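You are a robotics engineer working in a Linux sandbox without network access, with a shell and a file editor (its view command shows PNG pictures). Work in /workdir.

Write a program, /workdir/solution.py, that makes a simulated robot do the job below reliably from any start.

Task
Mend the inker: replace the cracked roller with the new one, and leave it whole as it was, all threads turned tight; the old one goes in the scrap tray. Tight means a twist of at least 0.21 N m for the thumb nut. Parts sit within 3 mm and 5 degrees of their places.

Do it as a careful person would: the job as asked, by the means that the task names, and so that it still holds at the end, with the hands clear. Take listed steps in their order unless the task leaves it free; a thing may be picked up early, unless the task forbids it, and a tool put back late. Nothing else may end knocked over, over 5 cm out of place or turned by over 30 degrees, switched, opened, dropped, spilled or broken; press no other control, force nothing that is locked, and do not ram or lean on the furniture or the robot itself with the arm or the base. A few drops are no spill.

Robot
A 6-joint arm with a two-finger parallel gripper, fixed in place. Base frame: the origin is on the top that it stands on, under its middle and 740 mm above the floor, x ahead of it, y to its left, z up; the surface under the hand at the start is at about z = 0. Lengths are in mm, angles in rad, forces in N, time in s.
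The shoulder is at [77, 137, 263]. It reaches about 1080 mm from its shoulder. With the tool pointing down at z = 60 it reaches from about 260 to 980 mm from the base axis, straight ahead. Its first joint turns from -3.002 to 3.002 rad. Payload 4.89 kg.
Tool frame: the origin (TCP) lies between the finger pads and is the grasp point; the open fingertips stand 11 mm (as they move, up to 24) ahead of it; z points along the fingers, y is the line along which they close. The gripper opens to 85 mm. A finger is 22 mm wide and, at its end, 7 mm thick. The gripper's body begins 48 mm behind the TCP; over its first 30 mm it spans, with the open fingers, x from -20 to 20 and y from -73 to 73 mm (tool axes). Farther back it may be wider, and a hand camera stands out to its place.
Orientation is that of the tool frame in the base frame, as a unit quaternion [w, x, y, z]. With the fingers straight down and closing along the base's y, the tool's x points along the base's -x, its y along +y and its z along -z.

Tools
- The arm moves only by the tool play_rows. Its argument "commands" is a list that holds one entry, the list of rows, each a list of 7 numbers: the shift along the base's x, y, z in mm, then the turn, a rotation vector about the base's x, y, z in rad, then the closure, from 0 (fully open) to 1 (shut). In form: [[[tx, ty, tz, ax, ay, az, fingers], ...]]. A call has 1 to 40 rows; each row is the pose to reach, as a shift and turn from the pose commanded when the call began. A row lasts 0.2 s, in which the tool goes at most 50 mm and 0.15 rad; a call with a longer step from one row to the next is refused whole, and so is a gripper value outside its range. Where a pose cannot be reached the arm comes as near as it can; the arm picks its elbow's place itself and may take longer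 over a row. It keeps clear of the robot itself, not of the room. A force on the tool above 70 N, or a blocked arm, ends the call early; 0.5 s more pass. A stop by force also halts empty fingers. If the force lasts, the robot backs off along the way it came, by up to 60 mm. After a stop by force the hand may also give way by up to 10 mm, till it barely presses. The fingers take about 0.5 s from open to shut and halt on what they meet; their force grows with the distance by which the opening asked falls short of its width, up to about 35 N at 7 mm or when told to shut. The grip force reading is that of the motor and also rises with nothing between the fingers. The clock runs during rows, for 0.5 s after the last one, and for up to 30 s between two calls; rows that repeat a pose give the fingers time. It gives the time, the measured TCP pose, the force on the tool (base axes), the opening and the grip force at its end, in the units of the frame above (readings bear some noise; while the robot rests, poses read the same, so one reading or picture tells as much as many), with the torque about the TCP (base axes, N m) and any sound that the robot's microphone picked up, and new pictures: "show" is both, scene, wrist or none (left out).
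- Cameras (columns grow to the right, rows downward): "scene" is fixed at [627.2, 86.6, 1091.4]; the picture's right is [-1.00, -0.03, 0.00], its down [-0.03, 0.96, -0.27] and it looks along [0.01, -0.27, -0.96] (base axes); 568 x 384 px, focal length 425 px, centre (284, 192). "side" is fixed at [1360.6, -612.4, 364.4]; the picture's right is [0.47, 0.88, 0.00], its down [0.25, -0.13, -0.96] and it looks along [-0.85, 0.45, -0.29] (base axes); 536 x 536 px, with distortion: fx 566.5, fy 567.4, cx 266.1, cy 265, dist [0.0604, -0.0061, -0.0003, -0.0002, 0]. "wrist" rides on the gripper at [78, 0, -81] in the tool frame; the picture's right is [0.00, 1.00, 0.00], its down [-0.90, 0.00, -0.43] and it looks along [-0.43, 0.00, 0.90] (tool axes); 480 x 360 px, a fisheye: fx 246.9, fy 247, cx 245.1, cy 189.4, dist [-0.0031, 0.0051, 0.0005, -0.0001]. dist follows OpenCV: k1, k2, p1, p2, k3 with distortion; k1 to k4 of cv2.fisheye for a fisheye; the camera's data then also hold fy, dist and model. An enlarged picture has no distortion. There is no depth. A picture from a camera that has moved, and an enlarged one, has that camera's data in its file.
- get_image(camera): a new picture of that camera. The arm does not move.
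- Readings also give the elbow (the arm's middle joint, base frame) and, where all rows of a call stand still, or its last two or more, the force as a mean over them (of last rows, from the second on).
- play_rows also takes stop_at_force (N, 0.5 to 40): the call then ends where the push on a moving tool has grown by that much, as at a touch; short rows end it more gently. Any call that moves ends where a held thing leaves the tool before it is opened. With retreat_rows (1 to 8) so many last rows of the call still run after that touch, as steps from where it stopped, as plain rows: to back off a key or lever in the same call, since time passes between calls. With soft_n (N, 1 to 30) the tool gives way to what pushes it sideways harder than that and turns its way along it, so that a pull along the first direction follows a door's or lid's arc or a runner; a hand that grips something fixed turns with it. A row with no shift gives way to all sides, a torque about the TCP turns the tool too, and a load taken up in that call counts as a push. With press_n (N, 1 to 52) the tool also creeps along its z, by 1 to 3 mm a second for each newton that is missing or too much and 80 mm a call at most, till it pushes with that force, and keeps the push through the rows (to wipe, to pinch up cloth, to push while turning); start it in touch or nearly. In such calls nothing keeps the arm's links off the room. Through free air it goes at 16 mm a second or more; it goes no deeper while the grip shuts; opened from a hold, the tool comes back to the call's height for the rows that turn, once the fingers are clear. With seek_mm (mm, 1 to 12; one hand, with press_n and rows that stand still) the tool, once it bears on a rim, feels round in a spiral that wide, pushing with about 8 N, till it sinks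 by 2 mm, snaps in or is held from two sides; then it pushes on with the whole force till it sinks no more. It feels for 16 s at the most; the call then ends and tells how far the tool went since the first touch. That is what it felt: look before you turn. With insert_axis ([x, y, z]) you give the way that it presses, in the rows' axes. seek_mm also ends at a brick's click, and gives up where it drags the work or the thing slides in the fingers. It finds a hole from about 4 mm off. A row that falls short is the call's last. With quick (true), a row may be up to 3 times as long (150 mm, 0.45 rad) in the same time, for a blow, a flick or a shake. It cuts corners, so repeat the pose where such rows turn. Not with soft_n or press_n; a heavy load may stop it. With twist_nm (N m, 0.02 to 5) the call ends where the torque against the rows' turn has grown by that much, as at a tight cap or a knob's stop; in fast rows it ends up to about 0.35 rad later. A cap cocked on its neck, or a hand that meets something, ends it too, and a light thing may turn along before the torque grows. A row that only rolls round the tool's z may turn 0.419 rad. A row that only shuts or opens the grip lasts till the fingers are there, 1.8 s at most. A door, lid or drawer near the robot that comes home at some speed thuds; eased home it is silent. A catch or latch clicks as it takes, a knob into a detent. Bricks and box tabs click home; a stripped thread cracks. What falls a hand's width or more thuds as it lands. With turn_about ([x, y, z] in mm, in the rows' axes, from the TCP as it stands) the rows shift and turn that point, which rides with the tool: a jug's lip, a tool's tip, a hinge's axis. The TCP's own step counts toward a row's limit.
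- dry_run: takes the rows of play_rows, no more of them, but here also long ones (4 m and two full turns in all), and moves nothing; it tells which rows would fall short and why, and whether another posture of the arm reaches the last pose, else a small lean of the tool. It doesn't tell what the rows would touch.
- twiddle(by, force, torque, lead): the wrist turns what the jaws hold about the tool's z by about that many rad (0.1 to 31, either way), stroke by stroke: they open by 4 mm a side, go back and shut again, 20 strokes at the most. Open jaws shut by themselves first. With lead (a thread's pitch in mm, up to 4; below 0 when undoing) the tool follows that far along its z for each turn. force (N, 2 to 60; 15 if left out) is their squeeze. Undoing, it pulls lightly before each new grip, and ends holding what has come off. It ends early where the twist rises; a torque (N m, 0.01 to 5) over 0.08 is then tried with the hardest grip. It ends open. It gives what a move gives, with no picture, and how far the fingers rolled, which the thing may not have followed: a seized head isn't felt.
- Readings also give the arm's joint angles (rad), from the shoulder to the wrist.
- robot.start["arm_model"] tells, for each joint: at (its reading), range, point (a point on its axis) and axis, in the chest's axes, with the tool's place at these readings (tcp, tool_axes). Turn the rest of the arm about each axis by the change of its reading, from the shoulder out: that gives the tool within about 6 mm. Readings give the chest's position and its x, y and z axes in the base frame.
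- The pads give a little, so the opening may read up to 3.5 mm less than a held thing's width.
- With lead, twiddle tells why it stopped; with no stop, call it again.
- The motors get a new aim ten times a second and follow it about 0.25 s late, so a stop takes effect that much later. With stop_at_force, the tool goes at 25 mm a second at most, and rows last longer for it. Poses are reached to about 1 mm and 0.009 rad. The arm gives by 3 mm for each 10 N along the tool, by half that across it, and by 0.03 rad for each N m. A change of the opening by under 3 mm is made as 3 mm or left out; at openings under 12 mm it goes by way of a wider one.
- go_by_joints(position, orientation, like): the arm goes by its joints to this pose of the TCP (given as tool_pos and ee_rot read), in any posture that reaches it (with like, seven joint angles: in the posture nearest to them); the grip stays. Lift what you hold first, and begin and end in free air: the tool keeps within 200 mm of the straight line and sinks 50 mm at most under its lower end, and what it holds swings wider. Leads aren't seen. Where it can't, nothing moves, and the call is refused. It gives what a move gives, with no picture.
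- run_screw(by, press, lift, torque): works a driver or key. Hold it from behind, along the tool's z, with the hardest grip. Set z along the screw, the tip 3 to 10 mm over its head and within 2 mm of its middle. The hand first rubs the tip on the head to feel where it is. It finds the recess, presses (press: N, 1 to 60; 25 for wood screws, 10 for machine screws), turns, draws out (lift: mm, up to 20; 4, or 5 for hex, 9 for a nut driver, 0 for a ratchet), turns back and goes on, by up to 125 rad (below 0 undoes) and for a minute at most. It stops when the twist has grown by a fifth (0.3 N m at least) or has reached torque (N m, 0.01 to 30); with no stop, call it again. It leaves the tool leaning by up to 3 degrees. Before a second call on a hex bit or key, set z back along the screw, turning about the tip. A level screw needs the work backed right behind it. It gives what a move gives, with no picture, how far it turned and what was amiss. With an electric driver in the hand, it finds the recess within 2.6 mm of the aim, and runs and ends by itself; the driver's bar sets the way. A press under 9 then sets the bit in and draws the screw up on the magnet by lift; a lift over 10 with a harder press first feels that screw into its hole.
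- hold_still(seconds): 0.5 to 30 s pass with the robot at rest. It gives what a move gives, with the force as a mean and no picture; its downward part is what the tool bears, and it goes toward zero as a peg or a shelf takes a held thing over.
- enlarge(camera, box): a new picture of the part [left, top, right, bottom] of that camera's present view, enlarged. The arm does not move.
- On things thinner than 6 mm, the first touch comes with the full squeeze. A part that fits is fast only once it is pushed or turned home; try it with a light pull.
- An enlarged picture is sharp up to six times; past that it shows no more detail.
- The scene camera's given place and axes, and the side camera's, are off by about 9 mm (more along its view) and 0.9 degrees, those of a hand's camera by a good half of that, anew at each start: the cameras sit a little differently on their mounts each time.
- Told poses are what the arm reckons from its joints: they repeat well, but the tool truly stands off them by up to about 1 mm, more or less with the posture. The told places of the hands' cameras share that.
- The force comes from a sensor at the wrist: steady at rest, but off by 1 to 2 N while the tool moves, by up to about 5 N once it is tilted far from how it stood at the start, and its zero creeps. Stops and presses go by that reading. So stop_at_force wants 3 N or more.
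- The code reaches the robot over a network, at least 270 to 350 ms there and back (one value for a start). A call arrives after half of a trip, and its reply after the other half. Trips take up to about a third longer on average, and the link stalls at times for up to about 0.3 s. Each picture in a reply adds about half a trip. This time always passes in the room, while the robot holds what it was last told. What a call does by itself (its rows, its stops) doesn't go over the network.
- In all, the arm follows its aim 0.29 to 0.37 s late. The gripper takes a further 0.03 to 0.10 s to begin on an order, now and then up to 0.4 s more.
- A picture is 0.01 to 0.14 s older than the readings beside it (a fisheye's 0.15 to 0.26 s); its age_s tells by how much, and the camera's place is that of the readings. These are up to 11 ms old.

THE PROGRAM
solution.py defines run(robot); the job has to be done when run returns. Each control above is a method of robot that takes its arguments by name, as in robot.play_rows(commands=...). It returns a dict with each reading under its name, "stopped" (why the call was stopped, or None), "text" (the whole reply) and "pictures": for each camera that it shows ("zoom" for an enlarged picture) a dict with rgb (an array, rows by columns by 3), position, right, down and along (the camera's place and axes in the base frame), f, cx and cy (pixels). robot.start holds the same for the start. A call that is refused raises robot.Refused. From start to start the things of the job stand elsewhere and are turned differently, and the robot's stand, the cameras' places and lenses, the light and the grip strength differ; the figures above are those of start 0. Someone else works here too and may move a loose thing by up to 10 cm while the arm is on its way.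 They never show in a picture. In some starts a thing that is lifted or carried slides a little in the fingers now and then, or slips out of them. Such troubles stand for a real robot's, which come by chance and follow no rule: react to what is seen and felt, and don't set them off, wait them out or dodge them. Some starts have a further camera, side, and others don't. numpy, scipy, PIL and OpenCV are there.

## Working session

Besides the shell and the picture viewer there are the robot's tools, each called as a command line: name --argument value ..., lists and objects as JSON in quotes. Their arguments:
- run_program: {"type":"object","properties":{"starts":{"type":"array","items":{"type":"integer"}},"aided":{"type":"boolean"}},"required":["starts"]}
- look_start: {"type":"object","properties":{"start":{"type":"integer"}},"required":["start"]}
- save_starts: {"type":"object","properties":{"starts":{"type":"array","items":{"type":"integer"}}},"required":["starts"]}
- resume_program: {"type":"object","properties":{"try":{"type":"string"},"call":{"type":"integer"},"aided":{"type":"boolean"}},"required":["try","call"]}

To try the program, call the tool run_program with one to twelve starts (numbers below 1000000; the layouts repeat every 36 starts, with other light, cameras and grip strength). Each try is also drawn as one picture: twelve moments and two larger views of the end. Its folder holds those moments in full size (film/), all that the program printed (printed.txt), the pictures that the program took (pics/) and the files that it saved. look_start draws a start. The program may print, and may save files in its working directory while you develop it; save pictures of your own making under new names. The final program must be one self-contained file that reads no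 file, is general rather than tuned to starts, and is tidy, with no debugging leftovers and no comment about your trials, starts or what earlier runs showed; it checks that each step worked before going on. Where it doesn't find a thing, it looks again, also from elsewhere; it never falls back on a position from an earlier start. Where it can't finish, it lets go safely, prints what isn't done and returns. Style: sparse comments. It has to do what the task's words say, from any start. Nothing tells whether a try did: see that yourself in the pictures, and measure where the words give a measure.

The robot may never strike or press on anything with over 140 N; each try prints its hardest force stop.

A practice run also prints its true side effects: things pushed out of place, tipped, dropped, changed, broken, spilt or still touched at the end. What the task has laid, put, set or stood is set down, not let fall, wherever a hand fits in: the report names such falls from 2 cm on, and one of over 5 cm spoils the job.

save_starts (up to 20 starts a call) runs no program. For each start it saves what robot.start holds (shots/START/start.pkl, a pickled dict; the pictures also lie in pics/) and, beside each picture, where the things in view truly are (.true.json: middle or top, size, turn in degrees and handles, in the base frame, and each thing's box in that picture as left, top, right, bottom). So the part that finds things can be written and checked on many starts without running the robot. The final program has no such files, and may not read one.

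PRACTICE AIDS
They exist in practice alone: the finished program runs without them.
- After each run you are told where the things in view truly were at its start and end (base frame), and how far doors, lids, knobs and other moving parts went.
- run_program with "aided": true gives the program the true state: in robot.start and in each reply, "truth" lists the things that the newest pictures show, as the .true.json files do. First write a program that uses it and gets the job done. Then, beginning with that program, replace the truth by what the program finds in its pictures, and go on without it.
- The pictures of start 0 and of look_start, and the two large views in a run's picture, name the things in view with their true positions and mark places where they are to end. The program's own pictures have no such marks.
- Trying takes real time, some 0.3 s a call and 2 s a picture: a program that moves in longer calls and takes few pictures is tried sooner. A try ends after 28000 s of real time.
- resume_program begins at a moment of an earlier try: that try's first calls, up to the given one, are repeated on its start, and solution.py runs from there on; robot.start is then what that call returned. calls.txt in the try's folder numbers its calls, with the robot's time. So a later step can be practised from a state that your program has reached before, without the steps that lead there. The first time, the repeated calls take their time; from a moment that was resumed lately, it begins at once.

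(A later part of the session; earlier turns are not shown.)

```bash
cd /workdir && cat src/f_bench.py
```

```text
# ---------------------------------------------------------------- knowing where things are

class Part:
    def __init__(self, name, kind, seat=None):
        self.name, self.kind, self.seat, self.pose = name, kind, seat, seat
        self.untouched, self.merit = seat is not None, 0.0

    @property
    def cloud(self):
        return apply(self.pose, self.kind.shape.cloud)

    def off(self, T):
        """How far each of its two ends is from where it would be at pose T, in base axes."""
        ends = [(self.kind.half[0], 0, 0), (-self.kind.half[0], 0, 0)]
        return apply(upright(self.kind, self.pose, T), ends) - apply(T, ends)

    def seated(self):
        level = upright(self.kind, self.pose, self.seat)[2, 2] > 0.99
        return level and bool((abs(self.off(self.seat)) < (2.8, 2.8, 4.5)).all())


class Bench:
    """What stands on the table, as the cameras show it."""
    CELL, CORNER, CELLS = 4.0, np.array([-80.0, -640.0]), (130, 320)

    def __init__(self, arm):
        self.arm, self.inker, self.parts = arm, None, {}
        self.held, self.grip, self.bare = None, None, np.zeros(self.CELLS, bool)

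    def things(self, but=None):
        return [(BODY, self.inker)] + [(p.kind.shape, p.pose) for p in self.parts.values()
                                       if p is not but and p is not self.held and p.pose is not None]

    def cloud(self, but=None):
        return np.vstack([apply(T, shape.cloud) for shape, T in self.things(but)])

    def near(self, part):
        return [(shape, T) for shape, T in self.things(part) if np.linalg.norm(T[:2, 3] - part.pose[:2, 3]) < 280]

    def over_inker(self, x, y, z, yaw):
        T = self.inker @ pointing_down((x, y, z), yaw)
        return T if abs(self.arm.wrist(T)) < 2.75 else T @ flat(0, 0, 0, PI)

    def look(self, around=None):
        view = self.arm.look(around)
        if self.held:
            kind = self.held.kind
            slices = [((x, 0, 0), (kind.reach / 4, *kind.half[1:] + 1)) for x in np.arange(-3, 4, 2) * kind.reach / 4]
            view.hand.append((Shape(slices), self.arm.pose @ self.grip))
        return view

    def find_inker(self):
        arm, robot = self.arm, self.arm.robot
        views = [View(picture) for picture in robot.start["pictures"].values()]
        high = pointing_down((*arm.pose[:2, 3], 400), yaw_of(arm.pose))
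        for swing in (0.0, 0.6, -0.6, -1.2, 1.2, 0.0):
            score, self.inker = max((spot_inker(view) for view in views), key=lambda found: found[0])
            if score > 0.55:
                arm.travel(self.over_inker(60, 0, 380, 0), 380)
                score, self.inker = spot_inker(arm.look())
                if score > 0.65:
                    return
            arm.travel(flat(*arm.base, 0, swing) @ flat(*-arm.base, 0) @ high, 400)
            views = [View(robot.get_image(camera="scene")["pictures"]["scene"]), arm.look()]
        raise Stuck("the inker was not found")

    def measure_inker(self):
        """Fits the inker's pose and the wrist camera's mounting together, from several sides."""
        arm, views = self.arm, []
        model = [(kind.shape, T) for kind, T in SEATS.values()] + [(BODY, np.eye(4))]
        for place in ((60, 0, 380, 0), (0, 0, 180, PI), (STUD_X, 0, 150, PI / 2),
                      (10, WALL_Y, 135, 0), (10, -WALL_Y, 135, 0)):
            arm.travel(self.over_inker(*place), rest=1)
            views.append(arm.look(apply(self.inker, BODY.cloud)))
        random, best = np.random.default_rng(0), (0.0, None, None)
        for attempt in range(12):
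            guess = frame(random.normal(size=3) * min(attempt, 5))

            def layout(x):
                inker, mount = self.inker @ flat(x[6], x[7], 0, x[8]), guess @ frame(x[:3], x[3:6])
                return [(shape, inker @ T) for shape, T in model], [view.told @ mount for view in views]

            x, on_edge = fit_edges(views, layout, (5, 5, 7, 0.01, 0.01, 0.01, 10, 10, 0.03),
                                   (14, 10, 7, 5, 3, 2, 1.2, 0.8))
            if on_edge.mean() > best[0]:
                best = on_edge.mean(), layout(x)[0][-1][1], inv(views[0].told) @ views[0].pose
            if best[0] > 0.7:
                break
        if best[0] < 0.5:
            raise Stuck("the inker could not be measured")
        _, self.inker, arm.mount = best
        log('calib',attempt,best[0],ps(self.inker),ps(arm.mount)) #DEV
        for name, (kind, T) in SEATS.items():
            seat = self.inker @ T
            if abs(arm.wrist(seat @ frame(turn=(PI, 0, 0)))) > 2.5:
                seat = seat @ flat(0, 0, 0, PI)
            self.parts[name] = Part(name, kind, seat)
        for name, kind in (("scrap tray", TRAY), ("cradle", CRADLE), ("new roller", NEW)):
            self.parts[name] = Part(name, kind)
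        self.parts["new roller"].seat = self.parts["cracked roller"].seat

    def survey(self, y=0.0):
        """Looks over the table from above: where it is bare, and where the loose things are."""
        height, gap = (230, None) if self.held else (360, 85)
        self.arm.travel(self.reachable(self.over_inker(60, y, height, 0)), CLEAR_Z + 40, gap=gap)
        view = self.look()
        cells = grid(*map(np.arange, self.CELLS)) * self.CELL + self.CORNER
        uv = view.project(apply(self.inker, np.column_stack([cells, np.zeros(len(cells))])))
        shown = sample(cv2.erode(view.clear, np.ones((15, 15))), uv) > 0.5
        self.bare.flat[shown] = sample(bare_table(view), uv[shown]) > 0.5
        for name in ("scrap tray", "cradle", "new roller"):
            part = self.parts[name]
            if part is not self.held and not (part.kind is NEW and part.pose is not None and part.seated()):
                ground = Ground(self.cloud(part) if part.kind is NEW else np.zeros((1, 3)))
                found = search(part.kind, [view], ground, self.inker[:3, 3], 650)
                part.pose = found[0][1] if found and found[0][0] > 0.35 else None
                log('survey',name,found and found[0][0],found and ps(found[0][1])) #DEV

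    def reachable(self, T):
        """A viewing pose near T that lies well within the arm's range."""
        d = T[:2, 3] - self.arm.base
        p = (*self.arm.base + unit(d) * np.clip(np.hypot(*d), 330, 960 - 0.5 * T[2, 3]), T[2, 3])
        wrist = self.arm.wrist(pointing_down(p, yaw_of(T)))
        return pointing_down(p, self.arm.yaw_for(p, np.clip(wrist, -2.7, 2.7)))

    def shown(self, part, T):
        """The share of the part that the wrist camera sees past other things from tool pose T."""
        return in_sight(part.cloud[::7], (T @ self.arm.camera)[:3, 3], self.near(part)).mean()

    def viewpoint(self, part):
        """A tool pose over the part from which little of it is hidden."""
        arm, p = self.arm, (*part.pose[:2, 3], max(part.pose[2, 3] + 90, 150))
        poses = [(pointing_down(p, yaw_of(part.pose) + turn), abs(turn) / 60 + abs(np.sin(turn)) / 10)
                 for turn in np.arange(-3, 5) * PI / 4]
        poses = [T for T, _ in sorted(poses, key=lambda pair: pair[1] - self.shown(part, pair[0]))
                 if abs(arm.wrist(T)) < 2.7]
        for T in poses[:3]:
            if arm.reaches(*arm.way(T, CLEAR_Z + 25)):
                return T
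        return self.reachable(shifted(poses[0], 50 * UP))

    def sight(self, part, views):
        """Corrects the part's pose if the pictures show it about where it was, and about as clearly."""
        kind, near = part.kind, self.near(part)
        level, turn = flat(*part.pose[:2, 3], kind.foot, yaw_of(part.pose)), 2 / kind.half[0]
        steps = grid(np.arange(-16, 17, 4), np.arange(-15, 16, 3), (0,), (0,), (0,), np.arange(-4, 5, 2) * turn)
        poses, spread = level @ frames(steps[:, :3], steps[:, 3:]), np.array([3, 2, 0, 0, 0, turn])
        lies = [inv(level) @ part.pose] + (kind.lies[:2] if part.pose[2, 3] < 20 and part.pose[2, 2] < 0.98 else [])
        starts = [anneal(lambda P, size: match(kind, views, P @ lie, size), poses, spread, keep=3)[0][1] @ lie
                  for lie in lies]
        sigma = (3, 3, 2.5, max(0.03, turn) if kind.shape.bores else FIXED, max(0.03, turn), 0.03)
        merit, T = best_fits(kind, views, [part.pose] + starts, sigma, near)[0]
        log('sight',part.name,merit,ps(T),TRUE(part,T)) #DEV
        if merit < max(1.0, part.merit - 0.45):
            part.merit = 0.0
            return False
        part.pose, part.merit = upright(kind, T, level), merit
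        level = flat(*T[:2, 3], kind.foot, yaw_of(part.pose))
        for lie in kind.lies:
            if abs(part.off(level @ lie)).max() < 7 and part.pose[:3, 2] @ (level @ lie)[:3, 2] > 0.93:
                T, on_edge = refine(kind, views, level, (3, 3, FIXED, FIXED, FIXED, 0.03), near, lie)
                if merit_of(kind, views, T, on_edge) > merit - 0.2:
                    part.pose = T
                log('  level',merit_of(kind, views, T, on_edge),ps(T),TRUE(part,T)) #DEV
        return True

    def hunt(self, part, last, attempt, ruled_out):
        """Looks for a missing part from two places; gives its likeliest pose, or None."""
        x, y = apply(inv(self.inker), last[:3, 3])[:2]
        places = ((np.clip(x, 0, 160), y, 240), (70, 0, 380), (70, -280, 330), (70, 280, 330), (-90, 0, 330))
        (x, y, z), views = places[attempt % 5], []
        for side in (-1, 1):
            self.arm.travel(self.reachable(self.over_inker(x + 20 * side, y + 70 * side, z, 0)), 240, gap=85)
            views.append(self.look())
            if attempt < 5:
                views[-1].hand += [(p.kind.shape, p.pose) for p in self.parts.values()
                                   if p is not part and p.kind.colour == part.kind.colour and p.pose is not None]
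        return self.pick_out(part, views, *((last, 240) if attempt == 0 else (self.inker, 700)), ruled_out)

    def pick_out(self, part, views, middle, radius, ruled_out):
        kind = part.kind
        taken = [p.pose for p in self.parts.values() if p is not part and p.kind is kind and p.pose is not None]
        found = [T for score, T in search(kind, views, Ground(self.cloud(part)), middle[:3, 3], radius)
                 if score > 0.25 and all(np.linalg.norm(T[:3, 3] - P[:3, 3]) > 14 for P in taken + ruled_out)]
        tilt = 4 / kind.half[0]
        fits = best_fits(kind, views, found[:10], (4, 4, 4, 0.2 if kind.shape.bores else FIXED, tilt, 0.05),
                         self.things(part))
        for m, T in fits[:3]: log('hunt',part.name,m,ps(T),TRUE(part,T)) #DEV
        return upright(kind, fits[0][1], flat(0, 0, 0, yaw_of(middle))) if fits and fits[0][0] > 0.7 else None

    def measure_grip(self):
        """Sees how the held part sits in the fingers, and so where it is."""
        arm, part = self.arm, self.held
        kind = part.kind
        view = arm.look(apply(arm.pose @ self.grip, kind.shape.cloud), margin=20)
        pads = flat(0, 0, tip_reach(kind.width) - 3)
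        steps = grid(np.arange(-24, 25, 4), (0,), np.arange(-4, 11, 2), (0,), np.arange(-0.6, 0.61, 0.05), (0,))
        poses = arm.pose @ pads @ frames(steps[:, :3], steps[:, 3:]) @ inv(pads) @ self.grip
        found = anneal(lambda P, size: match(kind, [view], P, 0.4 * size), poses,
                       np.array([2, 0.3, 1.5, 0, 0.03, 0.003]), keep=4)
        sigma = (3, 0.7, 3, 0.02 if kind.shape.bores else FIXED, 0.06, 0.01)
        merit, T = best_fits(kind, [view], (arm.pose @ self.grip, found[0][1], found[1][1]), sigma, enough=0.45)[0]
        log('grip',part.name,merit,ps(frame(turn=(PI,0,0))@inv(arm.pose)@T),TRUE(part,T)) #DEV
        if merit > 0.7:
            self.grip = inv(arm.pose) @ T
        part.pose = arm.pose @ self.grip
```

```bash
cd /workdir && cat src/g_job.py
```

```text
# ---------------------------------------------------------------- the job

def room_for_hand(T, gap, cloud):
    """The hand's least distance from the points at tool pose T."""
    P = apply(inv(T), cloud)
    return hand_shape(gap).clearance(P[(P[:, 2] < 40) & (abs(P[:, 1]) < 90) & (abs(P[:, 0] - 30) < 95)])


def lowest_corner(T, gap):
    return min(apply(T, c)[2] - abs(T[2, :3]) @ h for c, h in hand_shape(gap).boxes)


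def backed(T, distance):
    return T @ flat(0, 0, -distance)


class Job:
    def __init__(self, robot):
        self.arm = Arm(robot)
        self.bench = Bench(self.arm)

    # -------- taking

    def grips(self, part):
        """Ways to take the part, best first: (tool pose in its frame, opening)."""
        kind, hz = part.kind, part.kind.half[2]
        if kind.form == "disc":
            turns = np.arange(-5, 7) * PI / 6
            plain = grid(turns, (0,), (0,), (0, 0.3, -0.3, PI / 2, -PI / 2, PI), (0,), (6.8, 3.8), (14, 7))
            options = np.vstack([plain, grid(turns, (0,), (0,), (PI + CAMERA_DOWN,), (3.5,), (1.3,), (14,))])
        elif kind.form == "bar":
            tilts = (0, 0.25, -0.25, 0.5, -0.5)
            options = grid((0, PI), np.arange(-48, 85, 12), tilts, tilts, (0,), (hz + 2, hz - 0.6, hz - 3), (14, 7))
        else:
            tilts = (0, 0.18, -0.18, 0.36, -0.36, 0.54, -0.54)
            options = grid((0, PI), (0, 20, -20, 40, -40, 58, -58), tilts, tilts, (0,), (hz - 10, 3.5, 0.3), (14, 7))
        turn, shift, lean, pitch, _, depth, slack = options.T
        costs = (0.6 * abs(turn) + 0.16 * abs(shift) + 14 * abs(lean) + 18 * abs(pitch)
                 + 1.2 * (depth.max() - depth) + 0.3 * (14 - slack))
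        for turn, shift, lean, pitch, aside, depth, slack in options[np.argsort(costs, kind="stable")]:
            grip = (flat(kind.grip_at + shift, 0, 0, turn) @ frame(turn=(PI + lean, 0, 0))
                    @ frame(turn=(0, pitch, 0)) @ flat(-aside, 0, depth - tip_reach(kind.width)))
            T = part.pose @ grip
            askew = kind.form == "bar" and abs(T[2, 1]) > abs(part.pose[2, 1]) + 0.05
            if abs(self.arm.wrist(T)) < 2.8 and T[2, 2] < -0.72 and not askew:
                yield grip, kind.width + slack

    def plan_grip(self, part, avoid, margin, count=None):
        """The best of so many grips that has this much room and that the arm can reach, or None."""
        arm, cloud, failed = self.arm, self.bench.cloud(part), []
        cloud = cloud[np.linalg.norm(cloud[:, :2] - part.pose[:2, 3], axis=1) < 200]
        for grip, gap in islice(self.grips(part), count):
            T = part.pose @ grip
            wrist = backed(T, 242)
            strain = abs(np.linalg.norm(wrist[:2, 3] - arm.base) - 580)
            if any(alike(wrist, other, 25, 0.2) or (strain + 10 > most > 260 and alike(wrist, other, 999, 1.2))
                   for other, most in failed):
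                continue
            if any(abs(grip[0, 3] - other[0, 3]) < 11 and abs(grip[:3, 1] @ other[:3, 1]) > 0.95 for other in avoid):
                continue
            if lowest_corner(T, part.kind.width) < -1.5:
                continue
            if any(room_for_hand(backed(T, back), gap, cloud) < margin for back in (0, 15, 40)):
                continue
            if arm.reaches(*arm.way(backed(T, 110), CLEAR_Z + 25), backed(T, -3)):
                return grip, gap
            failed.append((wrist, strain))
        return None

    def locate(self, part):
        """Brings the camera over the part, wherever it has got to; gives the picture that shows it."""
        arm, bench, ruled_out = self.arm, self.bench, []
        last = bench.inker if part.pose is None else part.pose
        for attempt in range(9):
            if part.pose is not None:
                arm.travel(bench.viewpoint(part), gap=70)
                view = arm.look(part.cloud, margin=25)
                if bench.sight(part, [view]):
                    return view
                if attempt:
                    ruled_out.append(part.pose)
            if attempt == 0:
                bench.survey()
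            part.pose = bench.hunt(part, last, attempt, ruled_out)
        raise Stuck(f"the {part.name} was not found")

    def take(self, part):
        avoid = []
        for attempt in range(9):
            view = None if part.untouched else self.locate(part)
            part.untouched = False
            stud, on_table = self.stud_under(part), part.pose[2, 3] < 35
            if stud is not None:
                self.unscrew(part, stud)
                return
            plan = on_table and self.plan_grip(part, avoid, 3.0, 60)
            if part.kind.form == "bar" and abs(part.pose[2, 1]) > 0.85:
                self.topple(part)
            elif on_table and not plan and part.kind.form != "rod" and attempt % 2 == 0:
                self.drag(part)
                avoid = []
            else:
                plan = plan or self.plan_grip(part, avoid, 0.6) or self.plan_grip(part, avoid, -0.8)
                if plan and self.pick(part, *plan, view):
                    return
                avoid = avoid[-2:] + [plan[0]] if plan else []
        raise Stuck(f"the {part.name} could not be picked up")

    def pick(self, part, grip, gap, view):
        """Comes down on the part, has a closer look, grips and lifts it; tells whether it came along."""
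        arm, bench, kind = self.arm, self.bench, part.kind
        log('plan',part.name,ps(grip),gap) #DEV
        hover = kind.half[2] + 28
        arm.travel(backed(part.pose @ grip, 110 if part.pose[2, 3] < 40 else hover + 15), gap=gap)
        ready = arm.feel(backed(part.pose @ grip, hover), pace=12, force=10) < 4
        if ready and view and bench.shown(part, arm.pose) > 0.6:
            ready = bench.sight(part, [view, arm.look(part.cloud, margin=20)])
        T = backed(part.pose @ grip, -1.0)
        if ready and alike(arm.aim, backed(T, hover), 30, 0.35):
            arm.move(backed(T, hover - 4))
            short = arm.feel(shifted(T, UP * max(0.0, 0.7 - lowest_corner(T, kind.width))), pace=2.5)
            if short < 5:
                if short and kind.form != "rod":
                    arm.move(arm.raised(0.5))
                arm.fingers(0)
                log('closed',short,arm.gap,arm.force,ps(arm.pose)) #DEV
                if abs(arm.gap - kind.width) < 3:
                    self.hold(part)
                    if arm.feel(arm.raised(26), pace=3, force=16) < 4:
                        return True
                self.let_go(gap)
            log('missed',short,arm.gap) #DEV
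        arm.feel(backed(arm.aim, hover), pace=6, force=16)
        return False

    def topple(self, part):
        """Pushes a bar that stands on its edge over with the shut fingers."""
        arm, cloud = self.arm, self.bench.cloud(part)
        T = pointing_down(part.pose[:3, 3] + UP * (0.45 * part.kind.half[1] + tip_reach(0)), yaw_of(part.pose))
        if abs(arm.wrist(T)) > 2.7:
            T = T @ flat(0, 0, 0, PI)
        sweeps = [[T @ flat(0, side * y, 0) for y in (-17, 0, 17)] for side in (1, -1)]
        start, end, _ = max(sweeps, key=lambda sweep: min(room_for_hand(sweep[0], 0, cloud), 5)
                            + min(room_for_hand(sweep[2], 0, cloud), 25) / 10)
        log('topple',ps(start)) #DEV
        arm.travel(backed(start, 100), gap=0)
        if arm.feel(start) < 3:
            arm.feel(end, pace=3)
        arm.feel(arm.raised(40), pace=6, force=12)

    def drag(self, part):
        """Presses on a part that leaves the fingers no room, and slides it out into the open."""
        arm, cloud, P = self.arm, self.bench.cloud(part), part.cloud[::5]
        others, turns = cKDTree(cloud[:, :2]), yaw_of(self.bench.inker) + np.arange(16) * PI / 8
        way = max((apply(flat(0, 0, 0, turn), (30, 0, 0)) for turn in turns),
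                  key=lambda d: sum(others.query((P + s * d)[:, :2])[0].min() for s in (0.3, 0.6, 1)))
        top = (*part.pose[:2, 3] + 0.1 * way[:2], P[:, 2].max() + tip_reach(0))
        poses = [T for T in (pointing_down(top, turn) for turn in turns) if abs(arm.wrist(T)) < 2.7]
        for T in sorted(poses, key=lambda T: -room_for_hand(T, 0, cloud))[:5]:
            if arm.reaches(*arm.way(T, CLEAR_Z + 25), shifted(T, way)):
                log('drag',ps(T),way,room_for_hand(T, 0, cloud)) #DEV
                arm.travel(backed(T, 100), gap=0)
                if arm.feel(backed(T, 6)) < 2 and self.lower(6, 8) < 4:
                    arm.move(shifted(arm.aim, way), pace=3, press_n=5)
                arm.move(arm.raised(10), pace=3)
                arm.feel(arm.raised(60), pace=6, force=12)
                return

    def hold(self, part):
        self.bench.held, self.arm.holding, part.merit = part, part.kind.width, 0.0
        grip = inv(self.arm.pose) @ part.pose
        if part.kind.form == "rod":
            grip = upright(part.kind, grip, pointing_down((0, 0, 0), 0 if grip[0, 0] > 0 else PI))
        elif part.kind.form == "disc":
            grip = grip @ flat(0, 0, 0, np.arctan2(grip[1, 0], -grip[1, 1]))
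        grip[1, 3] = 0
        self.bench.grip = grip

    def let_go(self, gap):
        if self.bench.held:
            self.bench.held.pose = self.arm.pose @ self.bench.grip
        self.bench.held = self.arm.holding = None
        self.arm.fingers(gap)

    # -------- carrying and setting down

    def tool_for(self, target):
        return target @ inv(self.bench.grip)

    def carry(self, target, hover):
        """Brings the held part to that height over the target, clear of the inker on the way."""
        arm, bench = self.arm, self.bench
        hang = max(T[2, 3] - apply(T @ bench.grip, bench.held.kind.shape.cloud)[:, 2].min()
                   for T in (arm.pose, self.tool_for(target)))
        height = CLEAR_Z + max(hang, 25)
        T = self.tool_for(target)
        arm.travel(shifted(T, UP * max(height - T[2, 3], hover)), height, pace=30)
        bench.measure_grip()
        return arm.feel(shifted(self.tool_for(target), hover * UP), pace=5, force=6) < 2

    def lower(self, hover, beyond=2.0):
        """Lowers the held part till it touches; gives how far above its aim that was."""
        return self.arm.feel(self.arm.raised(-hover - beyond), pace=1.5, force=4) - beyond

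    def release(self):
        """Opens, draws back and looks at the part; tells whether it is seen where it was let go."""
        arm, part = self.arm, self.bench.held
        self.let_go(part.kind.width + 10)
        arm.feel(backed(arm.aim, 30), pace=6, force=12)
        clear = arm.raised(max(25.0, CLEAR_Z + 25 - arm.pose[2, 3]))
        arm.move(clear, gap=60)
        return clear[2, 2] < -0.9 and self.bench.sight(part, [arm.look(part.cloud, margin=20)])

    def parking_attitude(self, part):
        """How the held part is to meet the table: level, or for a nut as near upright as the hand allows."""
        kind, grip = part.kind, self.bench.grip
        T = np.eye(4)
        if kind.form == "disc":
            pitch = np.arctan2(grip[0, 2], -grip[2, 2])
            tilt = np.clip(pitch, CAMERA_DOWN, CAMERA_UP) if abs(pitch) < 2.85 else 0.0
            T[:3, :3] = (frame(turn=(PI, 0, 0)) @ frame(turn=(0, tilt, 0)) @ grip)[:3, :3]
        T[2, 3] = -min(apply(T, kind.shape.cloud)[:, 2].min(), lowest_corner(self.tool_for(T), kind.width) - 1.8)
        return T

    def parking_place(self, part):
        """A bare place on the table for the held part, near the inker and away from the edge."""
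        arm, bench, kind = self.arm, self.bench, part.kind

        def cells(P):
            ij = np.rint((P[..., :2] - bench.CORNER) / bench.CELL).astype(int)
            return tuple(np.moveaxis(np.clip(ij, 0, np.subtract(bench.CELLS, 1)), -1, 0))

        def distance(mask):
            return ndimage.distance_transform_edt(np.pad(mask[1:-1, 1:-1], 1)) * bench.CELL

        cloud, free, table = bench.cloud(), bench.bare.copy(), np.zeros(bench.CELLS, np.uint8)
        if free.any():
            cv2.fillConvexPoly(table, cv2.convexHull(cv2.findNonZero(free.astype(np.uint8))), 1)
        free[cells(apply(inv(bench.inker), cloud))] = False
        room, inland = distance(free), distance(table)
        x, y, yaw = grid(np.arange(-40, 420, 8), np.arange(-600, 600, 10), np.arange(4) * PI / 2).T
        places = frames(np.column_stack([x, y, 0 * x]), np.outer(yaw, UP))
        along = np.linspace(-1, 1, 13)[:, None] * (kind.reach - kind.half[1])
        spine = cells(places[:, None, :3, 3] + along * places[:, None, :3, 0])
        room, inland = room[spine].min(1) - kind.half[1], inland[spine].min(1)
        places = bench.inker @ places @ self.parking_attitude(part)
        radius = np.linalg.norm(places[:, :2, 3] - arm.base, axis=1)
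        costs = (np.linalg.norm(places[:, :2, 3] - part.seat[:2, 3], axis=1)
                 + (6 if kind.form == "rod" else 2) * np.maximum(80 - inland, 0)
                 + 0.8 * np.maximum(30 - room, 0) ** 2 + 25 * abs(wrap(yaw + yaw_of(bench.inker) - yaw_of(part.pose)))
                 + 3 * np.maximum(abs(radius - 590) - 240, 0))
        usable, tried = np.flatnonzero((room > 12) & (inland > 28) & (abs(radius - 600) < 310)), []
        for place in places[usable[np.argsort(costs[usable])]]:
            T = self.tool_for(place)
            if abs(arm.wrist(T)) > 2.6 or any(alike(T, other, 40, 0.6) for other in tried):
                continue
            if apply(inv(bench.inker) @ T, (0, 0, -242))[0] > -70 and room_for_hand(T, kind.width + 16, cloud) > 9:
                if arm.reaches(*arm.way(T, CLEAR_Z + 30)):
                    return place
                tried.append(T)
        return None

    def park(self, part):
        """Sets the held part down on the table."""
        for _ in range(3):
            place = self.parking_place(part)
            log('park',part.name,place is not None and ps(inv(self.bench.inker)@place)) #DEV
            if place is not None and self.carry(place, 9) and self.lower(9, 1.0) < 5:
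                self.release()
                return True
            self.bench.survey()
        raise Stuck(f"there is no free place for the {part.name}")

    def scrap(self, part):
        bench, tray = self.bench, self.bench.parts["scrap tray"]
        for y in (-100, -200, 200):
            if tray.pose is not None and self.carry(self.place_in(tray, part), 9) and self.lower(9) < 5:
                seen = self.release()
                bench.survey()
                return seen and self.in_tray(part)
            bench.survey(y)
        raise Stuck("the scrap tray was not found")

    def place_in(self, tray, part):
        places = [flat(*tray.pose[:2, 3], 4 + part.kind.half[2], yaw_of(tray.pose) + turn) for turn in (0, PI)]
        return min(places, key=lambda place: abs(self.arm.wrist(self.tool_for(place))))

    def in_tray(self, part):
        tray = self.bench.parts["scrap tray"].pose
        return bool(tray is not None and (abs(apply(inv(tray), part.cloud)[:, :2]) < TRAY.half[:2]).all()
                    and part.pose[2, 3] < part.kind.half[2] + 10)

    def aim_at_seat(self, part):
        """The seat, turned so that the hand has room there, and how far above it the fingers end; or None."""
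        cloud = self.bench.cloud()
        for turn in (0, PI):
            seat = part.seat @ flat(0, 0, 0, turn)
            T = self.tool_for(seat)
            if abs(self.arm.wrist(T)) < 2.8 and T[2, 2] < -0.96 and abs(self.bench.grip[0, 3]) < 45:
                for spare in range(9 if part.kind.form == "rod" else 2):
                    if room_for_hand(shifted(T, spare * UP), part.kind.width + 8, cloud) > -0.5:
                        return seat, spare
        return None

    def insert(self, part):
        """Lowers the held part into its slots or over its studs; tells whether it sits."""
        arm, bench, kind = self.arm, self.bench, part.kind
        hover = (WALL_TOP + 13 if kind.form == "rod" else STUD_TOP + kind.half[2] + 4) - part.seat[2, 3]
        nudges = ((0, 0, 0), (0, 0, 0), (0.8, 0, 0), (-0.8, 0, 0), (0, 0.8, 0), (0, -0.8, 0), (0, 0, 0.01),
                  (0, 0, -0.01), (1.6, 0, 0), (-1.6, 0, 0))
        for attempt, (x, y, yaw) in enumerate(nudges):
            aim = self.aim_at_seat(part)
            if aim is None:
                break
            seat, spare = aim
            if attempt == 0:
                self.carry(seat, hover)
            bench.measure_grip()
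            T = shifted(self.tool_for(seat @ flat(x, y, 0, yaw)), hover * UP)
            arm.feel(T, pace=3)
            arm.line_up(T, 0.35 if kind.form == "bar" else 0.6, 4)
            left = hover
            if kind is KEEPER and arm.feel(arm.raised(14 - hover), pace=1.5, force=4) < 1:
                arm.line_up(shifted(T, (14 - hover) * UP), 0.35, 4)
                left = 14
            left = self.lower(left)
            bench.measure_grip()
            log('insert',part.name,attempt,'left',left,'spare',spare,part.off(seat).round(1),arm.force) #DEV
            if part.off(seat)[:, 2].max() < spare + 3.5:
                if spare:
                    arm.move(arm.raised(0.7))
                return self.release() and part.seated()
            arm.feel(arm.raised(hover + 2 - part.off(seat)[:, 2].min()), pace=3, force=16)
        self.park(part)
        return False

    # -------- the thumb nuts

    def stud_under(self, part):
        """The seat of the nut whose stud this part is on, if it is a nut and is on one."""
        for other in self.bench.parts.values():
            if part.kind is NUT and other.kind is NUT and (abs(part.off(other.seat) - (0, 0, 4)) < (3, 3, 7)).all():
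                return other.seat
        return None

    def over_stud(self, seat, rise, wrist):
        """The tool pose that holds a nut which stands that far above its seat."""
        p = seat[:3, 3] + UP * (rise + 2 - NUT.foot + tip_reach(NUT.width))
        return pointing_down(p, self.arm.yaw_for(p, wrist))

    def regrip(self, seat, rise, wrist):
        """Opens, rolls back to that wrist angle and grips again; gives the unloaded lift and twist readings."""
        arm = self.arm
        arm.closure = closure(NUT.width + 11)
        arm.play([[0] * 6 + [arm.closure]] + arm.roll_rows(arm.joints[-1] - wrist))
        T = pointing_down(self.over_stud(seat, rise, wrist)[:3, 3], yaw_of(arm.aim))
        arm.move(T)
        arm.line_up(T, 0.6, 2)
        arm.fingers(NUT.width + 11)
        unloaded = arm.force[2], arm.twist
        arm.fingers(0)
        if abs(arm.gap - NUT.width) > 3:
            raise Lost()
        return unloaded

    def still_threaded(self, unloaded, rise):
        """Pulls lightly at the gripped nut, and eases off again if it holds."""
        arm = self.arm
        arm.play([[0, 0, rise + 2.2, 0, 0, 0, 1]] * 4)
        log('pull',arm.force[2]-unloaded,arm.force,arm.pose[:3,3],arm.gap) #DEV
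        if arm.force[2] > unloaded - 2.5:
            return False
        arm.play([[0, 0, -2.0, 0, 0, 0, 1]])
        return True

    def unscrew(self, part, seat):
        arm, end = self.arm, self.arm.WRIST_END
        rise = max(0.0, part.pose[2, 3] - seat[2, 3])
        T = self.over_stud(seat, rise, end)
        arm.travel(shifted(T, 20 * UP), gap=NUT.width + 14)
        if arm.feel(T, pace=3) > 2:
            raise Lost()
        for _ in range(16):
            unloaded, _ = self.regrip(seat, rise, end)
            arm.play(arm.roll_rows(arm.joints[-1] + end))
            rise = min(rise + PITCH * end / PI, 7.0)
            if not self.still_threaded(unloaded, PITCH * end / PI):
                part.pose = flat(*seat[:2, 3], arm.pose[2, 3] - (T[2, 3] - part.pose[2, 3]))
                self.hold(part)
                if arm.feel(arm.raised(12), pace=1.5, force=8) < 4:
                    return
                self.let_go(NUT.width + 11)
        raise Stuck(f"the {part.name} does not come off")

    def held_square(self):
        return self.bench.grip[2, 2] < -0.99 and abs(self.bench.grip[0, 3]) < 5

    def start_thread(self, part):
        """Sets the held nut on its stud and turns it on under a light push; tells whether the thread took."""
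        arm, bench, end = self.arm, self.bench, self.arm.WRIST_END
        rise = STUD_TOP + NUT.foot - part.seat[2, 3]
        place = flat(*part.seat[:3, 3] + rise * UP, yaw_of(self.over_stud(part.seat, rise, 0.05 - end) @ bench.grip))
        if not self.held_square():
            return False
        self.carry(place, 4)
        for x, y in ((0, 0), (0, 0), (0.7, 0), (-0.7, 0), (0, 0.7), (0, -0.7)):
            bench.measure_grip()
            T = shifted(self.tool_for(place), (x, y, 4))
            if not self.held_square():
                return False
            arm.feel(T, pace=3)
            arm.line_up(T, 0.3, 5)
            arm.fingers(0)
            unloaded = arm.force[2]
            left = self.lower(5)
            axis = frame(apply(arm.pose, bench.grip[:3, 3]))
            angles = np.linspace(0, arm.joints[-1] - end + 0.05, 41)[1:]
            rows = [[*(apply(axis @ flat(0, 0, 0, a) @ inv(axis), arm.pose[:3, 3]) - arm.pose[:3, 3]), 0, 0, a, 1]
                    for a in angles]
            if np.linalg.norm(axis[:2, 3] - arm.pose[:2, 3]) < 0.4:
                rows = arm.roll_rows(angles[-1], 0.2)
            jammed = arm.play(rows, press_n=4, twist_nm=0.15)
            log('start',left,jammed,arm.twist,arm.force,arm.pose[:3,3],'ecc',axis[:2, 3] - arm.pose[:2, 3]) #DEV
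            if not jammed and self.still_threaded(unloaded, 1.2):
                return True
            if jammed:
                arm.play(arm.roll_rows(arm.joints[-1] + end, 0.2))
            if arm.feel(arm.raised(8), pace=1.5, force=8) > 4:
                return True
            arm.play(arm.roll_rows(arm.joints[-1] + end - 0.05))
        return False

    def screw(self, part):
        """Runs the held nut down its stud and tightens it; tells whether it sits and is tight."""
        arm, end = self.arm, self.arm.WRIST_END
        if not self.start_thread(part):
            self.park(part)
            return False
        self.let_go(NUT.width + 11)
        rise, tight = STUD_TOP + NUT.foot - part.seat[2, 3] - 2 * PITCH, False
        for _ in range(12):
            _, zero = self.regrip(part.seat, max(rise - 0.5 * PITCH, 0.0), -end)
            met = arm.play(arm.roll_rows(arm.joints[-1] - end, 0.41 if rise > 1.6 else 0.15), twist_nm=0.12)
            rise -= PITCH * (arm.joints[-1] + end) / (2 * PI)
            log('stroke',rise,met,arm.twist-zero,arm.force,arm.gap) #DEV
            if met:
                part.pose = shifted(part.seat, max(rise, 0.0) * UP)
                if rise > 2.5 and not self.nut_is_down(part):
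                    if arm.joints[-1] < 0.5 - end:
                        break
                    continue
                rise, tight = 0.0, self.tighten(zero)
                if tight:
                    break
        part.pose = shifted(part.seat, max(rise, 0.0) * UP)
        arm.fingers(NUT.width + 14)
        arm.move(arm.raised(35), pace=15)
        return self.nut_is_down(part) and tight

    def nut_is_down(self, part):
        """Looks how high the nut stands on its stud."""
        views, near = [self.arm.look(part.cloud, margin=25)], self.bench.near(part)
        fits = [refine(NUT, views, shifted(part.seat, rise * UP), (0.2, 0.2, 3, FIXED, FIXED, FIXED), near)
                for rise in (0, 3, 6)]
        merit, part.pose = max(((merit_of(NUT, views, *fit), fit[0]) for fit in fits), key=lambda fit: fit[0])
        log('down',merit,ps(inv(part.seat)@part.pose),TRUE(part,part.pose)) #DEV
        return merit > 0.9 and part.pose[2, 3] < part.seat[2, 3] + 2

    def tighten(self, zero):
        """Turns on in small steps till the twist is well over what counts as tight."""
        arm, twists = self.arm, [0.0, 0.0]
        while len(twists) < 40 and arm.joints[-1] < arm.WRIST_END + 0.05:
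            arm.play([[0, 0, 0, 0, 0, -0.03 if twists[-1] > 0.15 else -0.06, 1]] * 2)
            twists.append(arm.twist - zero)
            if np.mean(twists[-3:]) > TIGHT:
                log('tighten',np.array(twists[2:]),arm.gap) #DEV
                return True
        log('tighten not',np.array(twists[2:]),arm.gap) #DEV
        return False

    # -------- the whole

    def shift(self, name, put):
        """Takes the part and puts it, again if it slips out or does not end where it should."""
        arm, bench = self.arm, self.bench
        part = bench.parts[name]
        for _ in range(10):
            log('==',name,put.__name__) #DEV
            try:
                self.take(part)
                bench.measure_grip()
                if put(part):
                    return
            except Lost:
                log('LOST',name,ps(arm.pose)) #DEV
                self.let_go(part.kind.width + 10)
                arm.feel(backed(arm.aim, 30), pace=6, force=12)
                part.pose = Ground(bench.cloud(part)).resting(part.kind, part.pose[None, :2, 3], [yaw_of(part.pose)])[0]
                if np.linalg.norm(part.pose[:2, 3] - part.seat[:2, 3]) < 6:
                    part.pose = part.seat
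                elif put == self.park and part.kind.form != "rod":
                    self.locate(part)
                    if part.pose[2, 3] < part.kind.foot + 1:
                        return
        raise Stuck(f"the {name} did not get to its place")

    def check_scrap(self):
        old = self.bench.parts["cracked roller"]
        self.bench.survey()
        self.locate(old)
        if not self.in_tray(old):
            self.shift(old.name, self.scrap)

    def steps(self):
        bench = self.bench
        covers = list(SEATS)[:6]

        def step(text, name, put):
            return text.format(name), lambda: self.shift(name, put)

        survey = ("look over the table", bench.survey)
        return ([("find the inker", bench.find_inker), ("measure the inker", bench.measure_inker), survey]
                + [step("take off the {}", name, self.park) for name in covers[:2]] + [survey]
                + [step("take off the {}", name, self.park) for name in covers[2:]]
                + [survey, step("put the {} in the scrap tray", "cracked roller", self.scrap),
                   step("fit the {}", "new roller", self.insert)]
                + [step("refit the {}", name, self.insert) for name in covers[:1:-1]]
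                + [step("screw the {} tight", name, self.screw) for name in covers[1::-1]]
                + [("check the scrap tray", self.check_scrap)])

    def withdraw(self):
        """Sets down whatever is still held and takes the hand clear."""
        arm, held = self.arm, self.bench.held
        if held:
            try:
                self.park(held)
            except (Lost, Stuck, arm.robot.Refused):
                arm.holding = None
                arm.feel(arm.raised(15 - arm.pose[2, 3]))
        self.let_go(min(85.0, arm.gap + 10))
        arm.move(arm.raised(max(0.0, 250 - arm.pose[2, 3])), pace=25)


def run(robot):
    job = Job(robot)
    steps = job.steps()
    try:
        while steps:
            steps[0][1]()
            steps.pop(0)
        print("The inker is mended.")
    except (Stuck, robot.Refused) as trouble:
        print(f"Stopped: {trouble}. Not done: " + "; ".join(text for text, _ in steps) + ".")
    job.withdraw()
```

```bash
cd /workdir && cat src/a_geom.py src/b_model.py && cat build.sh devwrap.py inject.py && ls runs | tail -5 && tail -12 runs/018*/calls.txt | cut -c1-400
```

```text
"""Replaces the inker's cracked roller: strip it, swap the roller, rebuild it, tighten the nuts."""
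from functools import cached_property
from itertools import islice

import cv2
import numpy as np
from scipy import ndimage
from scipy.spatial import cKDTree
from scipy.spatial.transform import Rotation

PI = np.pi
UP = np.array([0.0, 0.0, 1.0])
EYE3 = np.eye(3)
FIXED = 1e-4


# ---------------------------------------------------------------- geometry

def wrap(a, period=2 * PI):
    return (a + period / 2) % period - period / 2


def unit(v):
    return v / (np.linalg.norm(v, axis=-1, keepdims=True) + 1e-12)


def frame(p=(0, 0, 0), turn=(0, 0, 0)):
    T = np.eye(4)
    T[:3, :3] = Rotation.from_rotvec(turn).as_matrix()
    T[:3, 3] = p
    return T


def frames(p, turn):
    T = np.tile(np.eye(4), (len(p), 1, 1))
    T[:, :3, :3] = Rotation.from_rotvec(turn).as_matrix()
    T[:, :3, 3] = p
    return T


def flat(x, y, z, yaw=0.0):
    return frame((x, y, z), (0, 0, yaw))


def shifted(T, d):
    return frame(d) @ T


def inv(T):
    return np.linalg.inv(T)


def apply(T, P):
    return np.asarray(P, float) @ T[:3, :3].T + T[:3, 3]


def yaw_of(T):
    return np.arctan2(T[1, 0], T[0, 0])


def turn_between(A, B):
    """Rotation vector, in base axes, that takes frame A to frame B."""
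    return Rotation.from_matrix(B[:3, :3] @ A[:3, :3].T).as_rotvec()


def alike(A, B, distance, angle):
    return np.linalg.norm(A[:3, 3] - B[:3, 3]) < distance and np.linalg.norm(turn_between(A, B)) < angle


def grid(*axes):
    return np.stack(np.meshgrid(*axes, indexing="ij"), -1).reshape(-1, len(axes)).astype(float)


class Shape:
    """Boxes (middle, half sizes), rods (middle, axis, half length, radius) and bores along z."""

    def __init__(self, boxes=(), rods=(), bores=()):
        self.boxes = [(np.array(c, float), np.array(h, float)) for c, h in boxes]
        self.rods = [(np.array(c, float), a, h, r) for c, a, h, r in rods]
        self.bores = [(np.array(c, float), h, r) for c, h, r in bores]

    def hides(self, P, eye, grow=-0.25):
        """Which points the shape covers as seen from the eye; both in its own frame."""
        D = eye - P
        D = np.where(abs(D) < 1e-6, 1e-6, D)
        hidden = np.zeros(len(P), bool)
        for c, h in self.boxes:
            a, b = (c - h - grow - P) / D, (c + h + grow - P) / D
            near, far = np.minimum(a, b).max(1), np.maximum(a, b).min(1)
            hidden |= np.maximum(near, 0) < np.minimum(far, 1)
        for c, k, h, r in self.rods:
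            a, b = (c[k] - h - grow - P[:, k]) / D[:, k], (c[k] + h + grow - P[:, k]) / D[:, k]
            o, d = np.delete(P - c, k, 1), np.delete(D, k, 1)
            dd, od = (d * d).sum(1), (o * d).sum(1)
            root = np.sqrt(np.maximum(od ** 2 - dd * ((o * o).sum(1) - (r + grow) ** 2), 0))
            near = np.maximum((-od - root) / dd, np.minimum(a, b))
            far = np.minimum((-od + root) / dd, np.maximum(a, b))
            hidden |= np.maximum(near, 0) < np.minimum(far, 1)
        return hidden

    def outline(self, eye, step=3.0):
        """Points and tangents of the edges that show from the eye."""
        points, tangents = [], []

        def line(c, k, h):
            n = max(4, int(2 * h / step))
            points.append(c + np.outer(np.linspace(1.5 - h, h - 1.5, n), EYE3[k]))
            tangents.append(np.tile(EYE3[k], (n, 1)))

        def circle(c, k, r):
            a = np.linspace(0, 2 * PI, max(16, int(2 * PI * r / step)), endpoint=False)[:, None]
            u, v = EYE3[(k + 1) % 3], EYE3[(k + 2) % 3]
            points.append(c + r * (np.cos(a) * u + np.sin(a) * v))
            tangents.append(np.cos(a) * v - np.sin(a) * u)

        for c, h in self.boxes:
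            for k in np.flatnonzero(h > 5):
                i, j = (k + 1) % 3, (k + 2) % 3
                for si, sj in ((1, 1), (1, -1), (-1, 1), (-1, -1)):
                    e = c + si * h[i] * EYE3[i] + sj * h[j] * EYE3[j]
                    if si * (eye[i] - e[i]) > 0 or sj * (eye[j] - e[j]) > 0:
                        line(e, k, h[k])
        for c, k, h, r in self.rods:
            out = (eye - c) * (1 - EYE3[k])
            cos = r / max(np.linalg.norm(out), 1e-6)
            for s in (1, -1):
                circle(c + s * h * EYE3[k], k, r)
                if cos < 1 and h > 4:
                    side = s * np.sqrt(1 - cos ** 2) * np.cross(EYE3[k], unit(out))
                    line(c + r * (cos * unit(out) + side), k, h)
        shown = [~self.hides(np.concatenate(points), eye, -0.05)]
        for c, h, r in self.bores:
            mouth = c + np.sign(eye[2] - c[2]) * h * UP
            for rim in (mouth, 2 * c - mouth):
                circle(rim, 2, r)
                through = points[-1] + (eye - points[-1]) * (mouth[2] - rim[2]) / (eye[2] - rim[2] + 1e-9)
                shown.append((np.linalg.norm(through - mouth, axis=1) < r + 1e-3) & (abs(eye[2] - c[2]) > h))
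        shown = np.concatenate(shown)
        return np.concatenate(points)[shown], np.concatenate(tangents)[shown]

    @cached_property
    def cloud(self):
        """Points all over the surface, at most 3 mm apart."""
        def ticks(h):
            return np.linspace(-h, h, int(h / 1.5) + 2)

        points = []
        for c, h in self.boxes:
            P = grid(*map(ticks, h))
            points.append(c + P[(abs(P) > h - 1e-6).any(1)])
        for c, k, h, r in self.rods:
            a, s, q = grid(ticks(PI * r) / r, ticks(h), ticks(r / 2) + r / 2).T
            skin = (abs(s) > h - 1e-6) | (q > r - 1e-6)
            points.append(c + np.roll(np.column_stack([s, q * np.cos(a), q * np.sin(a)]), k, 1)[skin])
        return np.concatenate(points)

    def clearance(self, P):
        """The least distance from the boxes to any of the points; below zero inside."""
        return min((abs(P - c) - h).max(1).min() for c, h in self.boxes) if len(P) else 99.0


# ---------------------------------------------------------------- the things
# Inker frame: origin on the table under the rider, x toward the finger guard, y along the rollers.
# A long part has its length along its own x.

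class Kind:
    """A sort of part: its shape and colour, the half sizes of its body, and the ways it can lie."""

    def __init__(self, form, colour, half, shape, grip_at=0.0):
        self.form, self.colour, self.shape, self.grip_at = form, colour, shape, grip_at
        self.half = np.array(half, float)
        self.width = 2 * self.half[1]
        self.reach, self.foot = shape.cloud[:, 0].max(), -shape.cloud[:, 2].min()
        heights = (self.foot, *self.half[[1, 2, 1]]) if shape.bores else (self.foot,)
        self.lies = [frame((0, 0, h - self.foot), (i * PI / 2, 0, 0)) for i, h in enumerate(heights)]


def roller(colour, radius):
    rods = [((0, 0, 0), 0, h, r) for h, r in ((78, radius), (80, radius - 2), (87.5, 9.5), (109.5, 5.6))]
    return Kind("rod", colour, (80, radius, radius), Shape(rods=rods))


def bar(colour, half, holes, grip_at):
    bores = [((x, 0, 0), half[2], 3.8) for x in (holes, -holes)]
    return Kind("bar", colour, half, Shape([((0, 0, 0), half)], bores=bores), grip_at)


STUD_X, WALL_Y, WALL_TOP, STUD_TOP, PITCH = 66.0, 96.0, 74.0, 96.0, 1.0
CLEAR_Z = 118.0
TIGHT = 0.33
CAMERA_DOWN, CAMERA_UP = -0.61, 0.96
NUT = Kind("disc", "yellow", (13.7, 13.7, 5), Shape(
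    rods=[((0, 0, 0), 2, 5, 13.7), ((0, 0, -6.5), 2, 1.5, 7)], bores=[((0, 0, -1.5), 6.5, 3.4)]))
GUARD = bar("yellow", (110, 11, 3), WALL_Y, 0.0)
KEEPER = bar("steel", (78, 7.9, 4.5), STUD_X, -23.0)
RIDER, DAMPER = roller("copper", 14.8), roller("red", 19)
CRACKED, NEW = roller("slate", 19.2), roller("blue", 19)
TRAY = Kind("bar", "red", (134, 49, 8), Shape(
    [((0, 0, -20), (131, 46, 2))] + [((0, y, -7), (135, 2, 15)) for y in (48, -48)]
    + [((x, 0, -7), (2, 50, 15)) for x in (133, -133)]))
CRADLE = Kind("bar", "wood", (108, 60, 4), Shape(
    [((0, 0, 0), (108, 60, 4))] + [((x, 0, 19), (7, 60, 15)) for x in (96, -96)]))
BODY = Shape(
    [((0, 0, 5), (80, 115, 5))] + [((0, s * 127, 2), (12, 12, 2)) for s in (1, -1)]
    + [((x, y, 42), (h, 7, 32)) for y in (WALL_Y, -WALL_Y)
       for x, h in ((56.5, 21.5), (14.5, 8.5), (-14.5, 8.5), (-56.5, 21.5))]
    + [((x, y, 10 + h), (6, 7, h)) for y in (WALL_Y, -WALL_Y) for x, h in ((29, 13.5), (0, 22.5), (-29, 13.5))],
    [((x, y, 74 + h), 2, h, 3) for y in (WALL_Y, -WALL_Y) for x, h in ((STUD_X, 11), (-STUD_X, 4))])
SEATS = {
    "first thumb nut": (NUT, flat(STUD_X, -WALL_Y, 97)),
    "second thumb nut": (NUT, flat(STUD_X, WALL_Y, 97)),
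    "finger guard": (GUARD, flat(STUD_X, 0, 86, PI / 2)),
    "first keeper bar": (KEEPER, flat(0, -WALL_Y, 78.5)),
    "second keeper bar": (KEEPER, flat(0, WALL_Y, 78.5)),
    "copper rider": (RIDER, flat(0, 0, 60.3, PI / 2)),
    "cracked roller": (CRACKED, flat(29, 0, 42, PI / 2)),
    "damper roller": (DAMPER, flat(-29, 0, 42, PI / 2)),
}
INKER_PAINT = {
    "yellow": grid((59, 73), np.linspace(-104, 104, 9), (89,)),
    "copper": grid((-8, 8), np.linspace(-73, 73, 6), (71,)),
    "red": grid((-40, -32), np.linspace(-70, 70, 5), (58,)),
    "green": grid((-70,), np.linspace(-60, 60, 4), (10,)),
}


def tip_reach(gap):
    """How far the fingertips stand ahead of the TCP at this opening."""
    return float(np.interp(gap, (0, 16, 28, 38, 50, 68, 85), (24.3, 24.5, 24.1, 23.0, 21.2, 17.0, 11.0)))


def hand_shape(gap, with_camera=True):
    tip, boxes = tip_reach(gap), []
    for s in (1, -1):
        for wide, thick, low, high in ((11, 7.5, 0, 19), (12.5, 15, 19, 41), (19, 35, 41, 62)):
            boxes.append(((0, s * (gap + thick) / 2, tip - (low + high) / 2), (wide, thick / 2, (high - low) / 2)))
        inner, outer = 0.3 * gap, 61 + 0.15 * gap
        boxes.append(((0, s * (inner + outer) / 2, tip - 87), (20, (outer - inner) / 2, 25)))
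    boxes.append(((0, 0, -110), (33, 40, 44)))
    if with_camera:
        boxes += [((72, 0, -100), (36, 28, 40)), ((0, 0, -220), (48, 48, 66))]
    return Shape(boxes)
cd /workdir
if [ "$1" = final ]; then cat src/*.py | grep -v '#DEV$' > solution.py; else cat src/*.py devwrap.py $1 > solution.py; fi
python3 -m py_compile solution.py; date


# ---- dev wrapper
import pickle as _pk, time as _tm, traceback as _tb
_run=run
_LOG=[]
def log(*a):
    with open('log.txt','a') as f: print(f'[{len(_LOG)}]',*[np.round(x,2).tolist() if isinstance(x,np.ndarray) else round(float(x),2) if isinstance(x,(float,np.floating)) else x for x in a],file=f)
def ps(T): return f'({T[0,3]:.1f},{T[1,3]:.1f},{T[2,3]:.1f} y{np.degrees(yaw_of(T)):.1f} p{np.degrees(np.arcsin(T[2,0])):.1f} r{np.degrees(np.arcsin(np.clip(T[2,1],-1,1))):.1f}{" FLIP" if T[2,2]<-.2 else ""})'
class _Rec:
    def __init__(s,r): s._r=r; s.start=r.start; s.Refused=r.Refused; s.truth=r.start.get('truth',[])
    def __getattr__(s,n):
        def f(**k):
            r=getattr(s._r,n)(**k)
            if r.get('pictures'): s.truth=r.get('truth',[])
            q=dict(r); q['pictures']={c:{**p,'rgb':cv2.imencode('.png',np.asarray(p['rgb'],np.uint8))[1]} for c,p in (r.get('pictures') or {}).items()}
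            _LOG.append((n,k,q))
            extra=[l for l in r['text'].split('\n') if not l.startswith(('time','tool_pos','ee_rot','ft_','mean force','finger_gap','grasp_force','joint','elbow','chest','taken','stops so far')) and 'changed by as much' not in l]
            if extra and n not in('enlarge','get_image'): log('  !',n,' | '.join(extra)[:260])
            return r
        return f
def run(robot):
    global REC
    REC=_Rec(robot); t=_tm.process_time()
    try: DEV(REC)
    except Exception: log(_tb.format_exc()); raise
    finally:
        log('cpu',_tm.process_time()-t)
        _pk.dump((robot.start,_LOG),open('rec.pkl','wb'))
DEV=_run
def TRUE(part,T):
    c=[t for t in REC.truth if part.name.endswith(t['name']) and 'centre' in t]
    if not c: return ''
    p=apply(T,(0,0,-1.5 if part.kind is NUT else 0))
    t=min(c,key=lambda t:np.linalg.norm(p-t['centre']))
    return f"ERR {(p-t['centre']).round(1).tolist()} t{t['tilt']}"

_SLIP=dict(left=None,n=0,part=None)
_P,_MAX,_WHO=0.55,12,lambda part:part.kind.form!='rod'
def DEV(robot):
    rnd=np.random.default_rng(int(abs(robot.start['pictures']['scene']['position'][0])*100)+_SEED)
    hold,play,start=Job.hold,Arm.play,Job.start_thread
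    def hold2(self,part):
        hold(self,part)
        _SLIP['left']=int(rnd.integers(9,34)) if rnd.random()<_P and _SLIP['n']<_MAX and _WHO(part) else None
        _SLIP['job']=self
    def play2(self,rows,**o):
        if self.holding and _SLIP['left'] is not None and 'press_n' not in o:
            if _SLIP['left']<=len(rows):
                rows=[list(r) for r in rows[:_SLIP['left']+2]]; c=closure(self.holding+5)
                for r in rows[-2:]: r[6]=c
                _SLIP['left']=None; _SLIP['n']+=1; self.holding=None
                play(self,rows,**o); play(self,[[0]*6+[c]]*2)
                log('INJECT',ps(inv(_SLIP['job'].bench.inker)@self.pose))
                raise Lost()
            _SLIP['left']-=len(rows)
        elif 'press_n' in o: _SLIP['left']=None
        return play(self,rows,**o)
    Job.hold,Arm.play=hold2,play2
    _run(robot)
_SEED=1
017_start34
017_start35
017_start40
017_start41
018_start0
228 479.1 s enlarge
229 483.9 s play_rows
230 486.1 s play_rows
231 491.5 s play_rows
232 493.1 s play_rows
233 494.2 s play_rows
234 495.8 s play_rows
235 497.2 s play_rows
236 497.5 s dry_run
237 497.8 s dry_run
238 498.1 s dry_run
239 499.5 s play_rows
```

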